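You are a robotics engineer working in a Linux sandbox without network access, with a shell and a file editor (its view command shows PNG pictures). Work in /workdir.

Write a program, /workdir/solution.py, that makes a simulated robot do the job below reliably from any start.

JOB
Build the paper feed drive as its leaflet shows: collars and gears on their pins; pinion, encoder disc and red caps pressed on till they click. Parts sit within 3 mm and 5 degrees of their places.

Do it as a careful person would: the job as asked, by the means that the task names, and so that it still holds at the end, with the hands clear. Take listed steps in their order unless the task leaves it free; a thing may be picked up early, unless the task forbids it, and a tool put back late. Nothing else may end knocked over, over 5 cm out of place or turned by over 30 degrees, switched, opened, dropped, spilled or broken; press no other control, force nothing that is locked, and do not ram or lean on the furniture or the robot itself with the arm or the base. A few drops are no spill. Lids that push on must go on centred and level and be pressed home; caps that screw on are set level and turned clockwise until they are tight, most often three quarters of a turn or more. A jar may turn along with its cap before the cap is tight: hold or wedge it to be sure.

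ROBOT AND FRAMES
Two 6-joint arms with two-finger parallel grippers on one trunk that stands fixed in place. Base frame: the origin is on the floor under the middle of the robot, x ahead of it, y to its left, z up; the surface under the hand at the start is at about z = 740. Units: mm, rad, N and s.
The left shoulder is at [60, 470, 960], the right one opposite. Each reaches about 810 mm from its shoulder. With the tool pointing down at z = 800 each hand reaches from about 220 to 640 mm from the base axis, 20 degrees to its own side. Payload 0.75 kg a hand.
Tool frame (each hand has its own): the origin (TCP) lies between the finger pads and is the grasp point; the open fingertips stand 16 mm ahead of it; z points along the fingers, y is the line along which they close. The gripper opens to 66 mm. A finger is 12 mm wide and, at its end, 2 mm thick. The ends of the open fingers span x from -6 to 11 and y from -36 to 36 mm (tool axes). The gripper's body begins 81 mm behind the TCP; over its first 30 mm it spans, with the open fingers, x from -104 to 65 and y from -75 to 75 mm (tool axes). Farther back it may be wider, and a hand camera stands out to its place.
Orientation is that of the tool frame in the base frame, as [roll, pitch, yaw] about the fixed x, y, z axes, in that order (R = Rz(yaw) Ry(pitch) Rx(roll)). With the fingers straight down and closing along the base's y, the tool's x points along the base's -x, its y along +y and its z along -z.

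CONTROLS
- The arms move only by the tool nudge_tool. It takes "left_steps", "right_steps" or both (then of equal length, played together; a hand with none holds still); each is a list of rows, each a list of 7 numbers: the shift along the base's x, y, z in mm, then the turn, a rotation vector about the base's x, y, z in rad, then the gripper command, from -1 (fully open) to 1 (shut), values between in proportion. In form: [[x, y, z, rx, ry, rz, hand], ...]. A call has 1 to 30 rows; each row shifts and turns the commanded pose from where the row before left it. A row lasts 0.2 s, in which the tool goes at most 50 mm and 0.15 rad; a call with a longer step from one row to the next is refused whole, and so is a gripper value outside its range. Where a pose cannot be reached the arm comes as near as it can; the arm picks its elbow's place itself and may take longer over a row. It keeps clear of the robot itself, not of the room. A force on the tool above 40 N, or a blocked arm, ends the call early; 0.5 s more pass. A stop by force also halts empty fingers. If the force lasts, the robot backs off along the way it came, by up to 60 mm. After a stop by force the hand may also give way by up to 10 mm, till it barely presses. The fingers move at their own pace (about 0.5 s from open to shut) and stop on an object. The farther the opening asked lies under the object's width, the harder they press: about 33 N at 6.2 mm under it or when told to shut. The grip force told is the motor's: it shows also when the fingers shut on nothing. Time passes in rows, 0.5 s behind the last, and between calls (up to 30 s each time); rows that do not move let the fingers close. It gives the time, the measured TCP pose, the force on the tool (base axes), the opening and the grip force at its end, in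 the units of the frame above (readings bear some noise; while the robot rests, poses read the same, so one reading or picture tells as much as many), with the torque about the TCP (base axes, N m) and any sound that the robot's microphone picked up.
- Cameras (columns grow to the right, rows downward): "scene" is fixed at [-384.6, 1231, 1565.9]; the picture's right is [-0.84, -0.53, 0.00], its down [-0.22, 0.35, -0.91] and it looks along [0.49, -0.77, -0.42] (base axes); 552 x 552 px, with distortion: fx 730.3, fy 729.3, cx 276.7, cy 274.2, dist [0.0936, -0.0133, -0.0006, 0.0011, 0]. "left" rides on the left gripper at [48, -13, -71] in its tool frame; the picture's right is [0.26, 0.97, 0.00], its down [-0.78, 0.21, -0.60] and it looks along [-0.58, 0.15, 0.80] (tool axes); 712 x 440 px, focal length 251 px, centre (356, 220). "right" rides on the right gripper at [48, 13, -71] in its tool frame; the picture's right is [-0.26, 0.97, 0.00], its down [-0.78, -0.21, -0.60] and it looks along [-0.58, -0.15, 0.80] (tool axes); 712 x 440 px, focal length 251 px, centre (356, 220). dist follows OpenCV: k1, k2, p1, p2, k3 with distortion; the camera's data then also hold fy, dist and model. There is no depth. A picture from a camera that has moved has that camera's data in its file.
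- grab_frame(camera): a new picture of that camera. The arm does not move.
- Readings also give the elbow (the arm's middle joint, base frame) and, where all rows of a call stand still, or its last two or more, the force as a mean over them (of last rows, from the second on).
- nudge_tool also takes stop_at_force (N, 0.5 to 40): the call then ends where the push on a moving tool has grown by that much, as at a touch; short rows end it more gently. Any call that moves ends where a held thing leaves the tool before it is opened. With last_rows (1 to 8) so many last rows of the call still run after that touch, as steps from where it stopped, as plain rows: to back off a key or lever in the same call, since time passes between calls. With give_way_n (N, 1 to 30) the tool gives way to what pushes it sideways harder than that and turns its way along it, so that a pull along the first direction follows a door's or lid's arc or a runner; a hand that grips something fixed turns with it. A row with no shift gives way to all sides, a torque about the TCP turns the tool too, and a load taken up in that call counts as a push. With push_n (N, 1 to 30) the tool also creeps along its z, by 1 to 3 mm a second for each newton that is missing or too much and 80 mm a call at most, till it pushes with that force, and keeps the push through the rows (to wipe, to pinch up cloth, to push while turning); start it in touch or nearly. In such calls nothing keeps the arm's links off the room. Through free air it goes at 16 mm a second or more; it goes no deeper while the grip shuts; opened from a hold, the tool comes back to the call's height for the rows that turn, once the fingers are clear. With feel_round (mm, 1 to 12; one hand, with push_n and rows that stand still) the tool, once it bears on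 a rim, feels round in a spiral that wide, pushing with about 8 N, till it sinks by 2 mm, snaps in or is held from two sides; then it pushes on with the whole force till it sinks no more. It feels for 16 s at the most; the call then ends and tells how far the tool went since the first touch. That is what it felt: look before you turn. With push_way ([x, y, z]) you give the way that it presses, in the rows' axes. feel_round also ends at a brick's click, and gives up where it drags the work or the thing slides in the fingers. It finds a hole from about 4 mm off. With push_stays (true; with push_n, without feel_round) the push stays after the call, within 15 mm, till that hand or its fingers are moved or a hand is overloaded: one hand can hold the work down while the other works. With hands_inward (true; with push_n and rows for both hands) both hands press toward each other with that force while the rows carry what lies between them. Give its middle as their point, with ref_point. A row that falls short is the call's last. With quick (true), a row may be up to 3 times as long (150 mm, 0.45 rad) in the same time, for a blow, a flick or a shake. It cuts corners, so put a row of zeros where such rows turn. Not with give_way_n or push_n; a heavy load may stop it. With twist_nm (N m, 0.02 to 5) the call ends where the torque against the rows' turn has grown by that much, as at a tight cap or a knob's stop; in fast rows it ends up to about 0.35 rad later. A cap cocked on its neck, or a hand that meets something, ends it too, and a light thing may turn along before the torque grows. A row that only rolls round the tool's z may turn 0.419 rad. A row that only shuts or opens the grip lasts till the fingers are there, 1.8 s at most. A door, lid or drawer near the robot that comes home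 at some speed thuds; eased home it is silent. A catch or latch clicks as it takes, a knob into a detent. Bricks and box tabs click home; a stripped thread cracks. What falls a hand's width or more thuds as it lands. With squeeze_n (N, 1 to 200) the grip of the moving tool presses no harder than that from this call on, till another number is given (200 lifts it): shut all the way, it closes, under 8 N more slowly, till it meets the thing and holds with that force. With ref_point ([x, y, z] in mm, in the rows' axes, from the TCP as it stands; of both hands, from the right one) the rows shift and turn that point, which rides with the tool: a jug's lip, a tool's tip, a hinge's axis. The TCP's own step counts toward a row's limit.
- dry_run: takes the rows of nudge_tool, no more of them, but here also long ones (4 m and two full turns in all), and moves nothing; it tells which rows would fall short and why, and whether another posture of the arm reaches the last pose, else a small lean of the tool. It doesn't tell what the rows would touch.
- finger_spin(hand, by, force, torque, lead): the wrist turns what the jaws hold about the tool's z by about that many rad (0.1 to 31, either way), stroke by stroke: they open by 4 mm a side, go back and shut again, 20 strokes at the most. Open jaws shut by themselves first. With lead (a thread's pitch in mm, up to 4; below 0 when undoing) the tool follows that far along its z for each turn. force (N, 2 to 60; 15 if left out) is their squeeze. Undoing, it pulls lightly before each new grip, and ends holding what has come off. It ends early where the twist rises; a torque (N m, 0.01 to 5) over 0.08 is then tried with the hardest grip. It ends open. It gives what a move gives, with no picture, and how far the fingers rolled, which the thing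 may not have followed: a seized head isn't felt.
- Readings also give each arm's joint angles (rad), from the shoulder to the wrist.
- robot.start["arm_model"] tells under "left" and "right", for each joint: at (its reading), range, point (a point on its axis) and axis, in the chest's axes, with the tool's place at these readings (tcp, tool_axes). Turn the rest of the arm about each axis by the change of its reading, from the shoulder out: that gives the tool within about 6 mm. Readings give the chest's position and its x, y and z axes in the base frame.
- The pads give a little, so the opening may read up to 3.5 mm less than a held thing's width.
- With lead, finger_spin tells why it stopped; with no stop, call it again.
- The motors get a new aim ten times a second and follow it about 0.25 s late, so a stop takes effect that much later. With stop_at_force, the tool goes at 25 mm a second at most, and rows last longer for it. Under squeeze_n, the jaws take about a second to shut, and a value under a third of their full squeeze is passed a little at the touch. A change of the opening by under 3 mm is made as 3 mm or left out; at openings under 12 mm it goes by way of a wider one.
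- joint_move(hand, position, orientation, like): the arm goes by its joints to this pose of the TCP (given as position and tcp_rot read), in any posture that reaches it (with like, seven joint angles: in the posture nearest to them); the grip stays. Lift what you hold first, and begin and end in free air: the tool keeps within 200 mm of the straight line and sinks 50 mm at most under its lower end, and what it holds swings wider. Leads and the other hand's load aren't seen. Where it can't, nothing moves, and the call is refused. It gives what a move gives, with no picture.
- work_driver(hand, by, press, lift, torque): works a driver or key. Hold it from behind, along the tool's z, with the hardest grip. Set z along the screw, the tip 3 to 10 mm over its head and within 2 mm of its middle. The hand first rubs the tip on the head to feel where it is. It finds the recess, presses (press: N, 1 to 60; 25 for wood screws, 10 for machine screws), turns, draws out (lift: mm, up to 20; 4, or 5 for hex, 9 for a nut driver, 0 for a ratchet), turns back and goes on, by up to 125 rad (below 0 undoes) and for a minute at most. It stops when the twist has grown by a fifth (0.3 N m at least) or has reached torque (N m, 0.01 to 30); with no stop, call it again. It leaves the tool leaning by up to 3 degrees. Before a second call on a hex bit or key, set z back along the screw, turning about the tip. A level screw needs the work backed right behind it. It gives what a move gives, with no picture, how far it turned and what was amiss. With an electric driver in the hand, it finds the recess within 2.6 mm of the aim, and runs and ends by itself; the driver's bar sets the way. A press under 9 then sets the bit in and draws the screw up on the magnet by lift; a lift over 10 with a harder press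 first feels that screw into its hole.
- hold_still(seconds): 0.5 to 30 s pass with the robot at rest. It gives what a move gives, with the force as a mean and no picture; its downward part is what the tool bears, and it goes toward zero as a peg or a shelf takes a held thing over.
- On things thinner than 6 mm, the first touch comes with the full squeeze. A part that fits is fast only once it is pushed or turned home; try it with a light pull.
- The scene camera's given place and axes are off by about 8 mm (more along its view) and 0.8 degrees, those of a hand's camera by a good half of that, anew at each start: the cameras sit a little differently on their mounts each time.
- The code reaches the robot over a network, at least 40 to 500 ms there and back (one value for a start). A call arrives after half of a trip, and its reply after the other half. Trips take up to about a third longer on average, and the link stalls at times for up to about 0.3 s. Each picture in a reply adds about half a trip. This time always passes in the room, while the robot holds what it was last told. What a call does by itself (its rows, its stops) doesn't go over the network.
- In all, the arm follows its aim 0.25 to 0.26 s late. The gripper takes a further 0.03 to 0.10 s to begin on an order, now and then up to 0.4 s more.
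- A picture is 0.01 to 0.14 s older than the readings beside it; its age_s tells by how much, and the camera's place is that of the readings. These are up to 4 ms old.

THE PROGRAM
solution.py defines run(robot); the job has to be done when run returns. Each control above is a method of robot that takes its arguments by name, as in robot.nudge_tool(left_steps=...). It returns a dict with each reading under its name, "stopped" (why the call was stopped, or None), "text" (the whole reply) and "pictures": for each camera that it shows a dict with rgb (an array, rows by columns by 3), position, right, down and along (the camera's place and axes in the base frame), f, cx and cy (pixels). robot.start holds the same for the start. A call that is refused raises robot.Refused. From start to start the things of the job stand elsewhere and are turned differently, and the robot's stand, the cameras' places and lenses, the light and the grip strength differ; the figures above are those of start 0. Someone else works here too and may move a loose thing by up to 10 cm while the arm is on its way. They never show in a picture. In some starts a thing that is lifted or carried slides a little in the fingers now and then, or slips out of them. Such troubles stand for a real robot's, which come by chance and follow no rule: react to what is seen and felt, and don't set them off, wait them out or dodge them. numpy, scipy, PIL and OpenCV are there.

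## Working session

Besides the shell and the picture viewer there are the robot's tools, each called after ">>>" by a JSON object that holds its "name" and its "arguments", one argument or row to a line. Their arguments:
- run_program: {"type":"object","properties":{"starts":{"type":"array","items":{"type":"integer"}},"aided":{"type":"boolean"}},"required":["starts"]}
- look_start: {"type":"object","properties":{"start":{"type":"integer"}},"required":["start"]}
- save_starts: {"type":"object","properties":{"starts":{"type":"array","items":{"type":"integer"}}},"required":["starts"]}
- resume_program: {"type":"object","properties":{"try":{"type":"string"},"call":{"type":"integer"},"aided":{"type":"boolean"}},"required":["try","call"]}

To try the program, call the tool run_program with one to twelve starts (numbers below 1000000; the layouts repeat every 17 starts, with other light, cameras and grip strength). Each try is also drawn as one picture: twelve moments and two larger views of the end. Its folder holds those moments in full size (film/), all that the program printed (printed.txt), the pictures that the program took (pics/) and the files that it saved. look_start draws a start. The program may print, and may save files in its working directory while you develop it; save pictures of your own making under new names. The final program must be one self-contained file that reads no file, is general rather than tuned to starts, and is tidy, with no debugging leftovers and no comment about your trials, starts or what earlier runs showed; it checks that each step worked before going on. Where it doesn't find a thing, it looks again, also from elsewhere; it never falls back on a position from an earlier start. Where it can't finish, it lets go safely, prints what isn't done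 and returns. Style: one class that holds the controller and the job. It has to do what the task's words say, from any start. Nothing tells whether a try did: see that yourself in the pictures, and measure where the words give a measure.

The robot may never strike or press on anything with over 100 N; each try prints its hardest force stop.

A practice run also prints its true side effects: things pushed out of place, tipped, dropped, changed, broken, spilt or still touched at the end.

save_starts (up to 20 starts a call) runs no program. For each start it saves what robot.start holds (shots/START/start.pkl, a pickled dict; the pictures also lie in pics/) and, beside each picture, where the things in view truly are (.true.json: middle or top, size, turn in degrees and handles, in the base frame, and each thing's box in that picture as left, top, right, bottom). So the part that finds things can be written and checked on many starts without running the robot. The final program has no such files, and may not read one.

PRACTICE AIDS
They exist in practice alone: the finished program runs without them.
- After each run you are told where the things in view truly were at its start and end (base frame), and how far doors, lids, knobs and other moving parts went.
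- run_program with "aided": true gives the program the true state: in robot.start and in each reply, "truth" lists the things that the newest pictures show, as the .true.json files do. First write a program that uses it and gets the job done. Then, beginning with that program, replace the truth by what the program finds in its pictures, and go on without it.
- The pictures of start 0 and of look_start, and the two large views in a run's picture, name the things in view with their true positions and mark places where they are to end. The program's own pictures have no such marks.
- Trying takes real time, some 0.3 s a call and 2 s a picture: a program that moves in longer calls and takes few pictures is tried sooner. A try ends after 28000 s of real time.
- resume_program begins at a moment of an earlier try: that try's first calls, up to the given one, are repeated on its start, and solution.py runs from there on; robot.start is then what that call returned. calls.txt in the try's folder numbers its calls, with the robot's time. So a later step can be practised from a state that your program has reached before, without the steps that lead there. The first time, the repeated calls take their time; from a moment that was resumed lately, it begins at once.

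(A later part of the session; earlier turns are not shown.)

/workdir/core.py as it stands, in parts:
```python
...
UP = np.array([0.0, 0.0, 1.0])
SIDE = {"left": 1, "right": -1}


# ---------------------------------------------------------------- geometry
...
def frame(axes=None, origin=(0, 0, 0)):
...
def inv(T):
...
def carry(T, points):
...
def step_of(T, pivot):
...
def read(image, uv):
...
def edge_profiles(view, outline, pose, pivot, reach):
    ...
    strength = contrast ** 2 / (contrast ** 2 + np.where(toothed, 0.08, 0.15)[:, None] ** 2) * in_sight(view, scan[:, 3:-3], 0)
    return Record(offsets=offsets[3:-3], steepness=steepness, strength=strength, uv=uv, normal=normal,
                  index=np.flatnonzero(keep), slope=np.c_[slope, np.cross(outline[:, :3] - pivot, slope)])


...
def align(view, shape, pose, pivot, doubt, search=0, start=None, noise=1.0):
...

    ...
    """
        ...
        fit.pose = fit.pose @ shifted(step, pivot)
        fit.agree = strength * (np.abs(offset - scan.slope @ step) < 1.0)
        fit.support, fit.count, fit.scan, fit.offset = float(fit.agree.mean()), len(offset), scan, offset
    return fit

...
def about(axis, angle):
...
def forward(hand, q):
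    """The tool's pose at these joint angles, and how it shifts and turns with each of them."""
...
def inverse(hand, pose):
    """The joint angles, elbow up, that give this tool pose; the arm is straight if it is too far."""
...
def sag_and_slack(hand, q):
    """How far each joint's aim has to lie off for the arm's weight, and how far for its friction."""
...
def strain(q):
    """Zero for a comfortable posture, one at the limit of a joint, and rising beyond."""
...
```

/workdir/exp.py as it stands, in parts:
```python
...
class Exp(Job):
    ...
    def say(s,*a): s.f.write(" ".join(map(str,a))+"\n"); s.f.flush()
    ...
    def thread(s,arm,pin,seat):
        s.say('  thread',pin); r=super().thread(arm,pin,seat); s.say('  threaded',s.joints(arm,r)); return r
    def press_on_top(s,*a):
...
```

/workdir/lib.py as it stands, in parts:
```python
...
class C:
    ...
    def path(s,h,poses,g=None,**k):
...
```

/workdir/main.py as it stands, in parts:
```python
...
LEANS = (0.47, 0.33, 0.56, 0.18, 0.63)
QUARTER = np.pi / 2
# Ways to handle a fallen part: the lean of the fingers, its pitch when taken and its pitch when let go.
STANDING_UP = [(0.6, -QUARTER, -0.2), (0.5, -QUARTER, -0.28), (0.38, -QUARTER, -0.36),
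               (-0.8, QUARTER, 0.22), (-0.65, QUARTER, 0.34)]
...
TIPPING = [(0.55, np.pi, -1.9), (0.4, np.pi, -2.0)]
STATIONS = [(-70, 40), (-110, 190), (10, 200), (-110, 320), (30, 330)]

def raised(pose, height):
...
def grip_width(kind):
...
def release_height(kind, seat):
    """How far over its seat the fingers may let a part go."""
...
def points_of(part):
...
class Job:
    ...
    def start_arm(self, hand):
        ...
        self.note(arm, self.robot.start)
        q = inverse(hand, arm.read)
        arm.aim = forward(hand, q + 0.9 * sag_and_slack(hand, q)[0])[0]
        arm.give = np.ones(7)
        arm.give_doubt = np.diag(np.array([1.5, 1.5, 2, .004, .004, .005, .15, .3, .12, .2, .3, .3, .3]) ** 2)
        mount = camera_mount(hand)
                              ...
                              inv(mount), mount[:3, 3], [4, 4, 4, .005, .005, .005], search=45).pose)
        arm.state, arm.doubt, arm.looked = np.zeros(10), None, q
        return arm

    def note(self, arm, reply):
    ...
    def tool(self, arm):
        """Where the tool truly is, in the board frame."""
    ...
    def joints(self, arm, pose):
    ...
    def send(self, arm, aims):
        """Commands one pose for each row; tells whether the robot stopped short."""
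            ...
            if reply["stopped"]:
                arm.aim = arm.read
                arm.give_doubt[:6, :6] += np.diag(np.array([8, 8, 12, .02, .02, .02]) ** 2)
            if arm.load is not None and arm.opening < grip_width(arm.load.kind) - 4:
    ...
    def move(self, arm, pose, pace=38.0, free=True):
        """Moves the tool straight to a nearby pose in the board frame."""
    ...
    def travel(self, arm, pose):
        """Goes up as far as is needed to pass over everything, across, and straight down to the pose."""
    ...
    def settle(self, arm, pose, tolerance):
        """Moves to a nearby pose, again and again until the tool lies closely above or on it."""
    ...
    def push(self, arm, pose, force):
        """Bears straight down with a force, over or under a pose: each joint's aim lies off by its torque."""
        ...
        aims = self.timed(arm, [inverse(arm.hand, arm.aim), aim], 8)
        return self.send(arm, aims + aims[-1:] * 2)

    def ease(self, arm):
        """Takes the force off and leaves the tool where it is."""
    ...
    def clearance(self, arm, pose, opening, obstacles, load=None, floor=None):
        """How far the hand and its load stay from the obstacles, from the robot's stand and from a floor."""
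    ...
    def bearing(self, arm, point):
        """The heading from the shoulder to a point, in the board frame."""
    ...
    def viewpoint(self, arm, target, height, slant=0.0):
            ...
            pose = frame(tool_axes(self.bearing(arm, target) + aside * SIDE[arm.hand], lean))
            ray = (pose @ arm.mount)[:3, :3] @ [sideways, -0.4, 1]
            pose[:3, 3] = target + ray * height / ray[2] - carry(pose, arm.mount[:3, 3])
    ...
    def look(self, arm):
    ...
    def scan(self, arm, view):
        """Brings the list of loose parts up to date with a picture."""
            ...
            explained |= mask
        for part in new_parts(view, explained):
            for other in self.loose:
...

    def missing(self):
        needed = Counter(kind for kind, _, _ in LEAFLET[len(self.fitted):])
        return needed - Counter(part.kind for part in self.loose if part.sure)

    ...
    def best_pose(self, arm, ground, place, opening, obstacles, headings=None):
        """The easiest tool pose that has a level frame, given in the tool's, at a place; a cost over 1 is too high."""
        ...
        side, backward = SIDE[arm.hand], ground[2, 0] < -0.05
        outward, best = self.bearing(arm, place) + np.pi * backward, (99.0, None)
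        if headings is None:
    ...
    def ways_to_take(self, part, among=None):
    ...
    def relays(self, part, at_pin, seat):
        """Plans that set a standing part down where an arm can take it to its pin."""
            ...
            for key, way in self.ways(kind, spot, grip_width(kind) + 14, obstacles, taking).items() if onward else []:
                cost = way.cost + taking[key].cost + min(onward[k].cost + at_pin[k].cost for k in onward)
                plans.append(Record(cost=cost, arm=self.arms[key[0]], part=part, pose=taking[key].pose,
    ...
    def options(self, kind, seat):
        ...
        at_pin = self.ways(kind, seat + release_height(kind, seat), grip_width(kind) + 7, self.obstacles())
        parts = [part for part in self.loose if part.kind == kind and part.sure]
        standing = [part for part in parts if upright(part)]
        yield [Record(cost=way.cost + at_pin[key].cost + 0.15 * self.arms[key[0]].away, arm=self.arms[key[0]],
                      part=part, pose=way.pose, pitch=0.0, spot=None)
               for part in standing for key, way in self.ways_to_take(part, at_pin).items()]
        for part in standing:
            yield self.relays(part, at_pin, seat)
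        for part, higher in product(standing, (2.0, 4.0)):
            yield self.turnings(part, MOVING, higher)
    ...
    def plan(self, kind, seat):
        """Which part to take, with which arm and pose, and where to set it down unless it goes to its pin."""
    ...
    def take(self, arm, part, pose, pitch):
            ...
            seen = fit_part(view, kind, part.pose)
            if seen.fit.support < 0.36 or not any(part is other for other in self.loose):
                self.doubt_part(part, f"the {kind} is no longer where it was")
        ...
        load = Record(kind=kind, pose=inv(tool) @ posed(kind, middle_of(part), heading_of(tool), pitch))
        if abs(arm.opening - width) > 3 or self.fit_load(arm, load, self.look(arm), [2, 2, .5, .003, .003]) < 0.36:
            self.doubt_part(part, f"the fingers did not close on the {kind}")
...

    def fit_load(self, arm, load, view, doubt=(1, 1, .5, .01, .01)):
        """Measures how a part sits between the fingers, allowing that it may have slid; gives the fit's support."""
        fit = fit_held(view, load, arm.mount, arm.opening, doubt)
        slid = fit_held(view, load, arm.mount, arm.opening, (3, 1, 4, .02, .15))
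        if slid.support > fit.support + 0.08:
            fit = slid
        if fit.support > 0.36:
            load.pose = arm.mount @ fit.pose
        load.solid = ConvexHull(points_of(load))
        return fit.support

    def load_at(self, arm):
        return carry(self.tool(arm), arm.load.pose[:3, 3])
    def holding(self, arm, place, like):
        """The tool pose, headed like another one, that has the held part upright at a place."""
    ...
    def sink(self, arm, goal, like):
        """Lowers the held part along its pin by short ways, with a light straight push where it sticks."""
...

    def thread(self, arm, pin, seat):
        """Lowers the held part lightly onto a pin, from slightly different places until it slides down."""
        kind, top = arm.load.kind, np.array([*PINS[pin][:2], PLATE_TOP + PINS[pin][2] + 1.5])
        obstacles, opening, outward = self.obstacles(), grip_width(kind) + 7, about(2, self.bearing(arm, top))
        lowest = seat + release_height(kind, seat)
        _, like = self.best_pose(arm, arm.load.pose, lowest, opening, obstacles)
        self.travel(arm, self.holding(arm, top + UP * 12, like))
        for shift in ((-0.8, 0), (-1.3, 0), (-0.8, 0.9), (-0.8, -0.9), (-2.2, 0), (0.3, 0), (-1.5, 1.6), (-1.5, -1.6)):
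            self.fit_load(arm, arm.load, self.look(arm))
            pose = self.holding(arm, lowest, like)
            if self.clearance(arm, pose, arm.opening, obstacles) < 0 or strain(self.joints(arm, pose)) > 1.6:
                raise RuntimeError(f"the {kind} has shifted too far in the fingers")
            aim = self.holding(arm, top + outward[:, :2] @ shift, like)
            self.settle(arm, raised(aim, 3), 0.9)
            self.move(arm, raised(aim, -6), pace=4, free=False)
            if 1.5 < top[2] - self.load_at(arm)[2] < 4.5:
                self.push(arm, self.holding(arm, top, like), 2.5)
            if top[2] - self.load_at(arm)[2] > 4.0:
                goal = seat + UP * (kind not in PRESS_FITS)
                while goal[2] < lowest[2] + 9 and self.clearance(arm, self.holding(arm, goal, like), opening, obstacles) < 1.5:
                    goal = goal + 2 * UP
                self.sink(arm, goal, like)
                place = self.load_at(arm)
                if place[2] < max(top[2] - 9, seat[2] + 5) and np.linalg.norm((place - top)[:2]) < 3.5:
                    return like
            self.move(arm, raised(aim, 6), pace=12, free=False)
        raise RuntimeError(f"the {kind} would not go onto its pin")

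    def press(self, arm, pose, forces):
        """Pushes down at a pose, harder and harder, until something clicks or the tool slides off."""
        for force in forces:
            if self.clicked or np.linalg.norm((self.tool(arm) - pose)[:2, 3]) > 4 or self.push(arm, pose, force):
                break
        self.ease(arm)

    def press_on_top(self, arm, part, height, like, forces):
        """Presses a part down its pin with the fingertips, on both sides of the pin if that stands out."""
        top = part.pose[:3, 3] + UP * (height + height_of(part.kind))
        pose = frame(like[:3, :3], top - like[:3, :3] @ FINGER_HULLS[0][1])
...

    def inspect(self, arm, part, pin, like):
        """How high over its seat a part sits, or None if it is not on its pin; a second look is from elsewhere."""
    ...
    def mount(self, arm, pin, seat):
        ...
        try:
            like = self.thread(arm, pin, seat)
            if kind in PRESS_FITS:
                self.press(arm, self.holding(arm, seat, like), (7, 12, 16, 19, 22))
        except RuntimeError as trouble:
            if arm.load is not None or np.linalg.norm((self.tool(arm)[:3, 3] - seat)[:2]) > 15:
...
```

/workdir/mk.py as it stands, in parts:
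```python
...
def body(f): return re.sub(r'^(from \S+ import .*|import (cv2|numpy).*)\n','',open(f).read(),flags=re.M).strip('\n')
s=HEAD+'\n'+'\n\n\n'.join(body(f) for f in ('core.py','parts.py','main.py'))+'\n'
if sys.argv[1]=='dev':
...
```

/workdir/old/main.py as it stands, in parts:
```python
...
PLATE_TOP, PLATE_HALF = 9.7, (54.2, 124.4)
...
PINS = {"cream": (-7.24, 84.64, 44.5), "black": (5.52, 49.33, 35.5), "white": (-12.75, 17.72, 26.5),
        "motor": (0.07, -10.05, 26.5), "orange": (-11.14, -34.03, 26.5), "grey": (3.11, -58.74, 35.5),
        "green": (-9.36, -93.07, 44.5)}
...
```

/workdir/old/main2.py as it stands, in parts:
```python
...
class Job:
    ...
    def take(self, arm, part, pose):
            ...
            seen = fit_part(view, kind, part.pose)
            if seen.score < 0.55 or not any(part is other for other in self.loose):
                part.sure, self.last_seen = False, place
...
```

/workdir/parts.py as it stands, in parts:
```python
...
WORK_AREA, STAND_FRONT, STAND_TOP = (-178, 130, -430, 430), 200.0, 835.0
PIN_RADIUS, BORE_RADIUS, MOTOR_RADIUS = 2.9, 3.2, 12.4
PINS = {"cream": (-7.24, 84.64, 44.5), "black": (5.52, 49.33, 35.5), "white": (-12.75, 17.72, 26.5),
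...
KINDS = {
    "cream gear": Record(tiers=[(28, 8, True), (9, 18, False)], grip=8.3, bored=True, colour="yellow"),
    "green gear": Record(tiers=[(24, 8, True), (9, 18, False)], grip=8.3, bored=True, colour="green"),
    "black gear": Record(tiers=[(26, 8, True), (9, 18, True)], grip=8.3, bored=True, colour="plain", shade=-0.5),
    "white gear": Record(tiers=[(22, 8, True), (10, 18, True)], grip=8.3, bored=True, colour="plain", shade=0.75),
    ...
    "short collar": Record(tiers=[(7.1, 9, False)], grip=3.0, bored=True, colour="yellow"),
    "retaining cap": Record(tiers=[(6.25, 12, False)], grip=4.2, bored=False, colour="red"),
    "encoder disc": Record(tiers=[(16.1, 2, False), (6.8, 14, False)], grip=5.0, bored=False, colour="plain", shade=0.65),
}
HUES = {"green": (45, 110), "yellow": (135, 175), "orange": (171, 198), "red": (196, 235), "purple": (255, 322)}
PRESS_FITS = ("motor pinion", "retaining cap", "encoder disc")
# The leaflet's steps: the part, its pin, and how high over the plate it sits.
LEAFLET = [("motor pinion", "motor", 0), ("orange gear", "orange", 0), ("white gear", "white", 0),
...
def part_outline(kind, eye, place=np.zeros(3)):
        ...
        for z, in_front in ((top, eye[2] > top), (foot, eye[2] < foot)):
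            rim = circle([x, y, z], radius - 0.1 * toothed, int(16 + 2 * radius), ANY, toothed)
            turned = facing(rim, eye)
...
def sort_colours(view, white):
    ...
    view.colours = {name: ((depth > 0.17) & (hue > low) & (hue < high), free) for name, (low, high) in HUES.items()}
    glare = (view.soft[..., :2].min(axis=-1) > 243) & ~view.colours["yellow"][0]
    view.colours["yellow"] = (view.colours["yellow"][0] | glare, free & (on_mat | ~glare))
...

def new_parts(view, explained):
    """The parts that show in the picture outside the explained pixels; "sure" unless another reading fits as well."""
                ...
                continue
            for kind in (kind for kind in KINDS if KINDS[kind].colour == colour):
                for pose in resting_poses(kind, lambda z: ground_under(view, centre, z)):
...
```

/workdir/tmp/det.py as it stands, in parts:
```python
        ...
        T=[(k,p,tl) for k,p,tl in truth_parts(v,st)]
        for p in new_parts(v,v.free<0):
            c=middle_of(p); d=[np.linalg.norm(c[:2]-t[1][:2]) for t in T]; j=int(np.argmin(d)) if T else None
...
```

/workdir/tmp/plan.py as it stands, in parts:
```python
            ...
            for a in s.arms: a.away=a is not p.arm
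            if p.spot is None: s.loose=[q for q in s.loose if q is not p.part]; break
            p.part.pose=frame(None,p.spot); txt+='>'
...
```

```bash
cd /workdir && python3 - <<'E'
def sub(s,a,b,n=1):
    assert s.count(a)>=1 and (n==0 or s.count(a)==n),(a,s.count(a)); return s.replace(a,b)
c=open('core.py').read()
c=sub(c,'''    return Record(offsets=offsets[3:-3], steepness=steepness, strength=strength, uv=uv, normal=normal,
                  index=np.flatnonzero(keep), slope=np.c_[slope, np.cross(outline[:, :3] - pivot, slope)])''',
'''    burnt = (colour[:, np.abs(offsets) < 2.1, :2] > GLARE).all(axis=(1, 2))
    return Record(offsets=offsets[3:-3], steepness=steepness, strength=strength, uv=uv, normal=normal, burnt=burnt,
                  slope=np.c_[slope, np.cross(outline[:, :3] - pivot, slope)])''')
c=sub(c,'''        fit.agree = strength * (np.abs(offset - scan.slope @ step) < 1.0)
        fit.support, fit.count, fit.scan, fit.offset = float(fit.agree.mean()), len(offset), scan, offset
''','''        agreeing = strength * (np.abs(offset - scan.slope @ step) < 1.0)
        fit.support, fit.count = agreeing.sum() / (len(offset) - 0.7 * scan.burnt.sum()), len(offset)
''')
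c=sub(c,'''SIDE = {"left": 1, "right": -1}
''','''SIDE = {"left": 1, "right": -1}
GLARE = 243
''')
open('core.py','w').write(c)
p=open('parts.py').read()
p=sub(p,'radius - 0.1 * toothed','radius - 0.3 * toothed')
p=sub(p,'2.9, 3.2, 12.4','2.9, 3.27, 12.4')
p=sub(p,'(6.25, 12, False)','(6.35, 12, False)')
p=sub(p,'(16.1, 2, False)','(16.35, 2, False)')
p=sub(p,'.min(axis=-1) > 243)','.min(axis=-1) > GLARE)')
p=sub(p,'def new_parts(view, explained):','def new_parts(view, explained, kinds):')
p=sub(p,'(kind for kind in KINDS if KINDS[kind].colour == colour)','(kind for kind in kinds if KINDS[kind].colour == colour)')
p=sub(p,'''PRESS_FITS = ("motor pinion", "retaining cap", "encoder disc")
''','''FIRM_FITS = ("motor pinion", "encoder disc")
PRESS_FITS = FIRM_FITS + ("retaining cap",)
''')
open('parts.py','w').write(p)
E
sed -i 's/new_parts(v,v.free<0)/new_parts(v,v.free<0,KINDS)/' tmp/det.py
cat > tmp/tk.py <<'E'
import sys,re; sys.path.insert(0,'/workdir/tmp')
from pv import *
from collections import defaultdict
P=defaultdict(list); N=defaultdict(list); H=defaultdict(list); rng=np.random.default_rng(0)
for d in sorted(glob.glob('runs/023*')):
    A=loadpk(d); k=0
    for l in open(d+'/out.txt'):
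        if l.startswith('PLAN'):
            kind=' '.join(l.split()[2:4]); c=np.array(re.findall(r'\[([^\]]*)\]',l)[1].split(),float); k=2
        if l.startswith('TROUBLE'): k=0
        m=re.match(r'\s+look#(\d+)',l)
        if not m: continue
        x=A[int(m.group(1))]
        if x['load']:
            v=mk(x); H[x['load'][0]].append(fit_held(v,Record(kind=x['load'][0],pose=x['load'][1]),x['mount'],x['opening'],(1,1,.5,.01,.01)).support)
        if k:
            k-=1; v=mk(x); v.pose=x['pose']; sort_colours(v,x['white'])
            kk,pose,_=min(x['loose'],key=lambda p:np.linalg.norm(p[1][:2,3]-c[:2])); f=fit_part(v,kk,pose); P[kk].append((f.fit.support,f.score))
            a=rng.uniform(0,6.3); g=fit_part(v,kk,frame(None,np.array([np.cos(a),np.sin(a),0])*rng.uniform(12,40))@pose)
            if np.linalg.norm(g.pose[:2,3]-f.pose[:2,3])>3: N[kk].append((g.fit.support,g.score))
for k in P:
    p=np.array(P[k]); n=np.array(N[k]); print(f'{k:14s} pos sup',np.sort(p[:,0])[:3].round(2),'score',np.sort(p[:,1])[:3].round(2),' neg sup',np.sort(n[:,0])[-2:].round(2),'score',np.sort(n[:,1])[-2:].round(2),'held',np.sort(H[k])[:3].round(2))
E
python3 tmp/tk.py
```

```text
motor pinion   pos sup [0.72 0.74 0.75] score [0.8  0.81 0.82]  neg sup [0.38 0.42] score [0.2  0.21] held [0.59 0.63 0.64]
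orange gear    pos sup [0.71 0.72 0.75] score [0.83 0.84 0.84]  neg sup [0.31 0.38] score [0.12 0.18] held [0.64 0.65 0.69]
white gear     pos sup [0.67 0.72 0.72] score [0.83 0.85 0.86]  neg sup [0.32 0.34] score [0.2  0.21] held [0.46 0.46 0.51]
short collar   pos sup [0.46 0.48 0.49] score [0.66 0.68 0.69]  neg sup [0.3  0.41] score [0.15 0.18] held [0.54 0.85 0.87]
tall collar    pos sup [0.46 0.5  0.87] score [0.68 0.69 0.87]  neg sup [0.31 0.39] score [0.2  0.28] held [0.8  0.83 0.86]
grey gear      pos sup [0.48 0.53 0.55] score [0.69 0.73 0.75]  neg sup [0.25 0.27] score [0.11 0.17] held [0.49 0.49 0.53]
black gear     pos sup [0.51 0.52 0.53] score [0.63 0.67 0.67]  neg sup [0.25 0.26] score [0.12 0.12] held [0.52 0.52 0.53]
green gear     pos sup [0.73 0.74 0.74] score [0.69 0.74 0.8 ]  neg sup [0.22 0.27] score [0.18 0.21] held [0.65 0.66 0.67]
cream gear     pos sup [0.49 0.55 0.67] score [0.72 0.75 0.81]  neg sup [0.18 0.21] score [0.45 0.48] held [0.57 0.6  0.64]
retaining cap  pos sup [0.18 0.49 0.66] score [0.09 0.71 0.81]  neg sup [0.38 0.59] score [0.18 0.19] held [0.65 0.66 0.67]
encoder disc   pos sup [0.59 0.65 0.67] score [0.78 0.8  0.81]  neg sup [0.26 0.3 ] score [0.01 0.28] held [0.37 0.37 0.42]
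```

```bash
cd /workdir && cat > tmp/ed.py <<'E'
def sub(s,a,b,n=1):
    assert s.count(a)>=1 and (n==0 or s.count(a)==n),(a,s.count(a)); return s.replace(a,b)
def redef(s,name,new,nxt=None):
    import re
    a=s.index(f'    def {name}('); m=re.search(r'\n\n    (def |# ---)',s[a:]); b=a+m.start()+1 if m else len(s)
    return s[:a]+new.strip('\n')+'\n'+s[b:]
E
python3 - <<'E'
import sys; sys.path.insert(0,'tmp')
from ed import *
s=open('main.py').read()
s=sub(s,'''        q = inverse(hand, arm.read)
        arm.aim = forward(hand, q + 0.9 * sag_and_slack(hand, q)[0])[0]
        arm.give = np.ones(7)
''','''        arm.aim, arm.give = self.resting_aim(arm), np.ones(7)
''')
s=sub(s,'''np.zeros(10), None, q
        return arm
''','''np.zeros(10), None, inverse(hand, arm.read)
        return arm

    def resting_aim(self, arm):
        """The command that an arm follows at the start and after a stop: one that just bears its weight."""
        q = inverse(arm.hand, arm.read)
        return forward(arm.hand, q + 0.88 * sag_and_slack(arm.hand, q)[0])[0]
''')
s=sub(s,'''                arm.aim = arm.read
                arm.give_doubt[:6, :6] += np.diag(np.array([8, 8, 12, .02, .02, .02]) ** 2)''','''                arm.aim = self.resting_aim(arm)
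                arm.give_doubt[:6, :6] += np.diag(np.array([4, 4, 6, .01, .01, .01]) ** 2)''')
s=sub(s,'@ [sideways, -0.4, 1]','@ [sideways, 0.25 * min(sideways * SIDE[arm.hand], 0) - 0.42, 1]')
s=sub(s,'for part in new_parts(view, explained):','for part in new_parts(view, explained, self.needed()):')
s=sub(s,'''    def missing(self):
        needed = Counter(kind for kind, _, _ in LEAFLET[len(self.fitted):])
        return needed - Counter(''','''    def needed(self):
        return Counter(kind for kind, _, _ in LEAFLET[len(self.fitted):])

    def missing(self):
        return self.needed() - Counter(''')
s=sub(s,'(99.0, None)','(np.inf, None)')
s=sub(s,'''        parts = [part for part in self.loose if part.kind == kind and part.sure]
        standing = [part for part in parts if upright(part)]
        yield [Record(cost=way.cost + at_pin[key].cost + 0.15 * self.arms[key[0]].away, arm=self.arms[key[0]],
                      part=part, pose=way.pose, pitch=0.0, spot=None)
               for part in standing for key, way in self.ways_to_take(part, at_pin).items()]
        for part in standing:
            yield self.relays(part, at_pin, seat)
''','''        for (index, _), way in at_pin.items():
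            elbow = self.joints(self.arms[index], way.pose)[2]
            way.cost += (3.0 if kind in FIRM_FITS else 1.0) * max(0.0, BENT_ELBOW - elbow)
        parts = [part for part in self.loose if part.kind == kind and part.sure]
        standing = [part for part in parts if upright(part)]
        plans = [Record(cost=way.cost + at_pin[key].cost + 0.15 * self.arms[key[0]].away, arm=self.arms[key[0]],
                        part=part, pose=way.pose, pitch=0.0, spot=None)
                 for part in standing for key, way in self.ways_to_take(part, at_pin).items()]
        for part in standing:
            if all(plan.cost > 0.8 for plan in plans):
                plans += self.relays(part, at_pin, seat)
        yield plans
''')
s=sub(s,'cost = way.cost + taking[key].cost + min(','cost = 0.4 + way.cost + taking[key].cost + min(')
s=sub(s,'''QUARTER = np.pi / 2
''','''QUARTER = np.pi / 2
BENT_ELBOW = 1.05  # with a straighter arm, joint friction reads as so much force that a firm push is stopped
''')
s=sub(s,'if seen.fit.support < 0.36 or not any(','if seen.score < 0.55 or not any(')
s=redef(s,'fit_load','''
    def fit_load(self, arm, load, view, doubt=(1, 1, .5, .01, .01)):
        """Measures how a part sits between the fingers, allowing that it may have slid; gives the fit's support."""
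        fit = fit_held(view, load, arm.mount, arm.opening, doubt)
        if fit.support < 0.45:
            slid = fit_held(view, load, arm.mount, arm.opening, SLID)
            fit = slid if slid.support > fit.support + 0.22 else fit
        if fit.support > 0.36:
            load.pose = arm.mount @ fit.pose
        load.solid = ConvexHull(points_of(load))
        return fit.support
''')
s=sub(s,'''STATIONS = [''','''# How far a held part may be from where it is thought to be: shifts and tilts, in its own axes.
JUST_TAKEN, HELD, SLID = (2, 2, .5, .003, .003), (1, 1, .5, .01, .01), (3, 1, 3, .02, .12)
STATIONS = [''')
s=sub(s,'doubt=(1, 1, .5, .01, .01)','doubt=HELD')
s=sub(s,'self.look(arm), [2, 2, .5, .003, .003])','self.look(arm), JUST_TAKEN)')
s=redef(s,'thread','''
    def thread(self, arm, pin, seat):
        """Lowers the held part lightly onto a pin, from slightly different places until it slides down; presses it."""
        kind, top = arm.load.kind, np.array([*PINS[pin][:2], PLATE_TOP + PINS[pin][2] + 1.5])
        obstacles, opening, outward = self.obstacles(), grip_width(kind) + 7, about(2, self.bearing(arm, top))
        lowest, deep = seat + release_height(kind, seat), max(top[2] - 9, seat[2] + 5)
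        _, like = self.best_pose(arm, arm.load.pose, lowest, opening, obstacles)
        self.travel(arm, self.holding(arm, top + UP * 12, like))
        for attempt, shift in enumerate(TRIAL_SHIFTS):
            self.fit_load(arm, arm.load, self.look(arm), SLID if attempt == 5 else HELD)
            pose = self.holding(arm, lowest, like)
            if self.clearance(arm, pose, arm.opening, obstacles) < 0 or strain(self.joints(arm, pose)) > 1.6:
                raise RuntimeError(f"the {kind} has shifted too far in the fingers")
            aim = self.holding(arm, top + outward[:, :2] @ shift, like)
            self.settle(arm, raised(aim, 3), 0.9)
            self.move(arm, raised(aim, -6), pace=4, free=False)
            if 1.5 < top[2] - self.load_at(arm)[2] < 4.5:
                self.push(arm, self.holding(arm, top, like), 2.5)
            if top[2] - self.load_at(arm)[2] > 4.0:
                goal = seat + UP * (kind not in PRESS_FITS)
                while goal[2] < lowest[2] + 9 and self.clearance(arm, self.holding(arm, goal, like), opening, obstacles) < 1.5:
                    goal = goal + 2 * UP
                self.sink(arm, goal, like)
                on_pin = self.load_at(arm)[2] < deep and np.linalg.norm((self.load_at(arm) - top)[:2]) < 3.5
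                if on_pin and kind in PRESS_FITS:
                    self.press(arm, self.holding(arm, seat, like), (7, 12, 16, 19, 22))
                if self.clicked or on_pin and self.load_at(arm)[2] < deep + 1:
                    return
            self.move(arm, raised(aim, 6), pace=12, free=False)
        raise RuntimeError(f"the {kind} would not go onto its pin")
''')
s=sub(s,'''STATIONS = [''','''TRIAL_SHIFTS = ((-0.8, 0), (-1.3, 0), (-0.8, 0.9), (-0.8, -0.9), (-2.2, 0), (0.3, 0), (-1.5, 1.6), (-1.5, -1.6))
STATIONS = [''')
s=redef(s,'press','''
    def press(self, arm, pose, forces):
        """Pushes down at a pose, harder and harder, until something clicks or the tool slides or backs off."""
        for force in forces:
            off = (self.tool(arm) - pose)[:3, 3]
            if self.clicked or np.hypot(*off[:2]) > 4 or off[2] > 8:
                break
            self.push(arm, pose, force)
        self.ease(arm)
''')
s=sub(s,'''        return self.send(arm, aims + aims[-1:] * 2)''','''        self.send(arm, aims + aims[-1:] * 2)''')
s=sub(s,'''            like = self.thread(arm, pin, seat)
            if kind in PRESS_FITS:
                self.press(arm, self.holding(arm, seat, like), (7, 12, 16, 19, 22))
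''','''            self.thread(arm, pin, seat)
''')
open('main.py','w').write(s)
e=open('exp.py').read()
a=e.index('    def fit_load('); b=e.index('    def inspect(')
e=e[:a]+'''    def fit_load(s,arm,L,v,doubt=HELD):
        old=L.pose; h=UP*(KINDS[L.kind].grip+4); f=super().fit_load(arm,L,v,doubt); d=step_of(inv(old)@L.pose,h)
        s.say('    SLID' if abs(d[2])>1 or abs(d[4])>.03 else '    held',round(arm.opening,1),round(f,2),d[:3],np.degrees(d[3:5]),'at',carry(L.pose,UP*KINDS[L.kind].grip)); return f
'''+e[b:]
e=sub(e,"r=super().thread(arm,pin,seat); s.say('  threaded',s.joints(arm,r)); return r","super().thread(arm,pin,seat); s.say('  threaded',inverse(arm.hand,arm.read))")
open('exp.py','w').write(e)
p=open('tmp/plan.py').read()
p=sub(p,"if p.spot is None: s.loose","if p.spot is None and kind in FIRM_FITS: txt+='[%.2f]'%s.joints(p.arm,s.best_pose(p.arm,inv(p.pose)@p.part.pose,seat,grip_width(kind)+7,s.obstacles())[1])[2]\n            if p.spot is None: s.loose")
open('tmp/plan.py','w').write(p)
E
(python3 tmp/plan.py 0 1 2 3 4 5 6 7 8 > tmp/p1.txt 2>&1 & python3 tmp/plan.py 9 10 11 12 13 14 15 16 > tmp/p2.txt 2>&1; wait); cat tmp/p1.txt tmp/p2.txt
```

```text
0 [525. -20.] 5s l47:1.1>r47:0.8[1.07] r47:0.1 r56:0.1 l47:0.7 l47:1.1>r47:0.8 l47:0.5>r47:0.2 l33:0.8 l47:0.8>r47:0.5 r63:0.3 r47:0.0 l47:0.2 r47:0.3 r56:0.2 l47:0.4 r47:0.3 l47:0.6>r47:0.3 l47:0.3 l63:0.7[1.01]
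1 [525.  30.] 2s l47:0.7[1.05] r56:0.3 r63:0.4 l33:0.7 l56:0.7 r47:0.2 l47:0.3 l56:0.4 r47:0.5>l47:0.2 r47:0.2 l47:0.2 l47:0.2 l47:0.1 l47:0.1 r47:0.4 r63:0.6 l47:0.3 l47:0.2[1.04]
2 [575.  30.] 5s l63:1.2[1.00] r63:0.5 r47:0.5>l56:0.3 l56:0.5 r63:1.2 l47:0.5>r56:0.2 l47:0.2 l47:1.2>r63:0.9 r47:0.7>l63:0.4 r56:0.2 l47:0.2 l63:0.5 l56:0.2 l47:0.2 l47:0.9>r63:0.6 - - l63:1.1[1.00]
3 [575.  80.] 4s l56:0.9[0.95] l63:0.4 r47:0.4>l47:0.2 l56:0.6 l63:0.8 l63:0.4 l47:0.1 l56:0.5 r47:0.5>l56:0.3 r56:0.4 l47:0.2 l56:0.2 l47:0.2 l47:0.5 r47:0.9>l56:0.6 r63:0.7 - l47:0.5[1.02]
4 [575. -20.] 5s r47:2.3[0.71] r56:0.1 r63:0.3 l63:1.0 r56:1.1 l47:0.5>r47:0.2 l56:0.2 l47:1.0>r56:0.7 r47:1.1>l63:0.8 r47:0.2 l56:0.2 r47:0.4 l63:0.6 l56:0.6 r47:0.5 - - r63:1.3[0.94]
5 [475. -20.] 7s l47:0.7[1.04] r47:0.2 r47:0.0 l47:0.9>r47:0.2 l47:1.3>r33:0.6 r33:0.6 l47:0.2 l63:0.3 r56:0.3 r47:0.1 l47:0.2 l47:0.3 l47:0.2 r47:0.4 r47:0.2 r18:0.3 l18:1.0 l56:0.4[1.16]
6 [475.  30.] 4s l47:0.6[1.31] r47:0.3 r63:0.2 l33:0.5 l47:0.5 l56:0.3 l47:0.5 l47:0.1 r63:0.6 r47:0.0 l47:0.2 l47:0.1 l18:0.3 l18:0.6 r47:0.3 r47:0.2 l47:1.0 l47:0.2[1.29]
7 [425.  80.] 5s l18:0.7[0.93] r47:0.4 r63:0.3 l47:0.4 l33:0.3 l47:0.3 l33:0.4 l47:0.1 l47:0.1 r47:0.2 l47:0.2 l33:0.2 l47:0.3 l47:0.7 r47:0.4 r47:0.7 l47:0.9 l47:0.4[0.98]
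8 [525.  30.] 3s l47:0.7[1.03] r56:0.2 r63:0.4 l33:0.8 l56:0.8 r47:0.2 l47:0.2 l56:0.4 r47:0.5>l47:0.2 r47:0.2 l47:0.2 l47:0.3 l33:0.4 l47:0.7 r47:0.4 r47:0.2 r47:0.6>l47:0.3 l47:0.2[1.05]
9 [575.  80.] 5s l56:0.9[0.94] r47:0.7>l63:0.4 r47:0.4>l47:0.2 l18:1.5 l18:2.0>l63:0.7 l63:0.4 l47:0.1 l56:0.5 r47:0.5>l47:0.3 r56:0.4 l47:0.2 l56:0.2 l47:0.1 l47:0.2 l56:0.4 r63:0.5 r47:0.6>l47:0.3 l47:0.3[1.02]
10 [475.  30.] 3s l47:0.6[1.30] r47:0.3 r63:0.2 l18:0.6 l18:1.8>l47:0.4 l47:0.7 l47:0.6 l47:0.1 r63:0.6 r47:0.0 l47:0.2 l47:0.2 l47:0.2 l33:0.3 r47:0.3 - - r47:0.2[1.10]
11 [575. -20.] 6s l47:2.6>r47:2.3[0.73] r56:0.1 r63:0.3 l63:1.0 l47:1.2>r63:0.9 l56:0.6>r47:0.2 l56:0.3 l47:1.0>r56:0.7 r47:1.1>l63:0.8 r47:0.2 l56:0.2 r47:0.4 r63:0.4 l56:0.7 r47:0.4 r47:0.1 l47:0.5 l47:1.5>r63:1.2[0.97]
12 [575.  80.] 4s l56:0.9[0.99] l56:0.2 r47:0.4>l47:0.2 l56:0.7 l56:1.6 l63:0.4 l33:0.4 l56:0.5 r47:0.5>l56:0.3 r56:0.4 l47:0.2 l56:0.2 l47:0.1 l47:0.3 l56:0.9 - - l47:0.3[0.97]
13 [425.  30.] 5s l33:0.7[1.35] r47:0.7 r47:0.2 l47:0.4 l33:0.3 l47:0.3 l47:0.9 l47:0.1 r63:0.4 r47:0.1 l47:0.2 l47:0.2 l33:0.2 l47:0.3 l47:0.4 r47:0.4 l0:1.0>l47:0.2 l47:0.3[0.72]
14 [575.  80.] 4s l47:1.3[0.97] r47:0.7>l56:0.4 r47:0.4>l47:0.2 l33:0.6 l63:0.8 l63:0.4 l47:0.0 l56:0.5 r47:0.5>l56:0.3 r56:0.5 l47:0.2 l56:0.2 l47:0.1 l47:0.1 l56:0.5 l63:0.6 l47:0.2 l47:0.3[0.90]
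15 [425.  30.] 4s r47:1.0[1.26] r47:0.1 r47:0.1 l47:0.3 l33:0.7 l47:0.2 l47:0.2 l47:0.1 r63:0.5 r47:0.1 l47:0.2 l47:0.2 l47:0.2 l47:0.6 l47:0.7 - - l47:0.3[0.74]
16 [425. 130.] 11s l33:0.9[1.23] l47:0.5 r47:0.5>l47:0.2 l47:0.2 l33:0.8 l47:0.2 l33:0.4 l47:0.2 l47:0.5 l47:0.0 l47:0.1 l47:0.2 l18:0.3 l47:0.6 l47:0.6 l47:0.8 l47:1.0 l33:0.3[1.37]
```

```bash
cd /workdir; ls; wc -l core.py parts.py main.py exp.py
```

```text
__pycache__
core.py
dbg.py
exp.py
lib.py
main.py
mk.py
old
parts.py
pics
runs
shots
solution.py
start0
tmp
  365 core.py
  313 parts.py
  808 main.py
   72 exp.py
 1558 total
```

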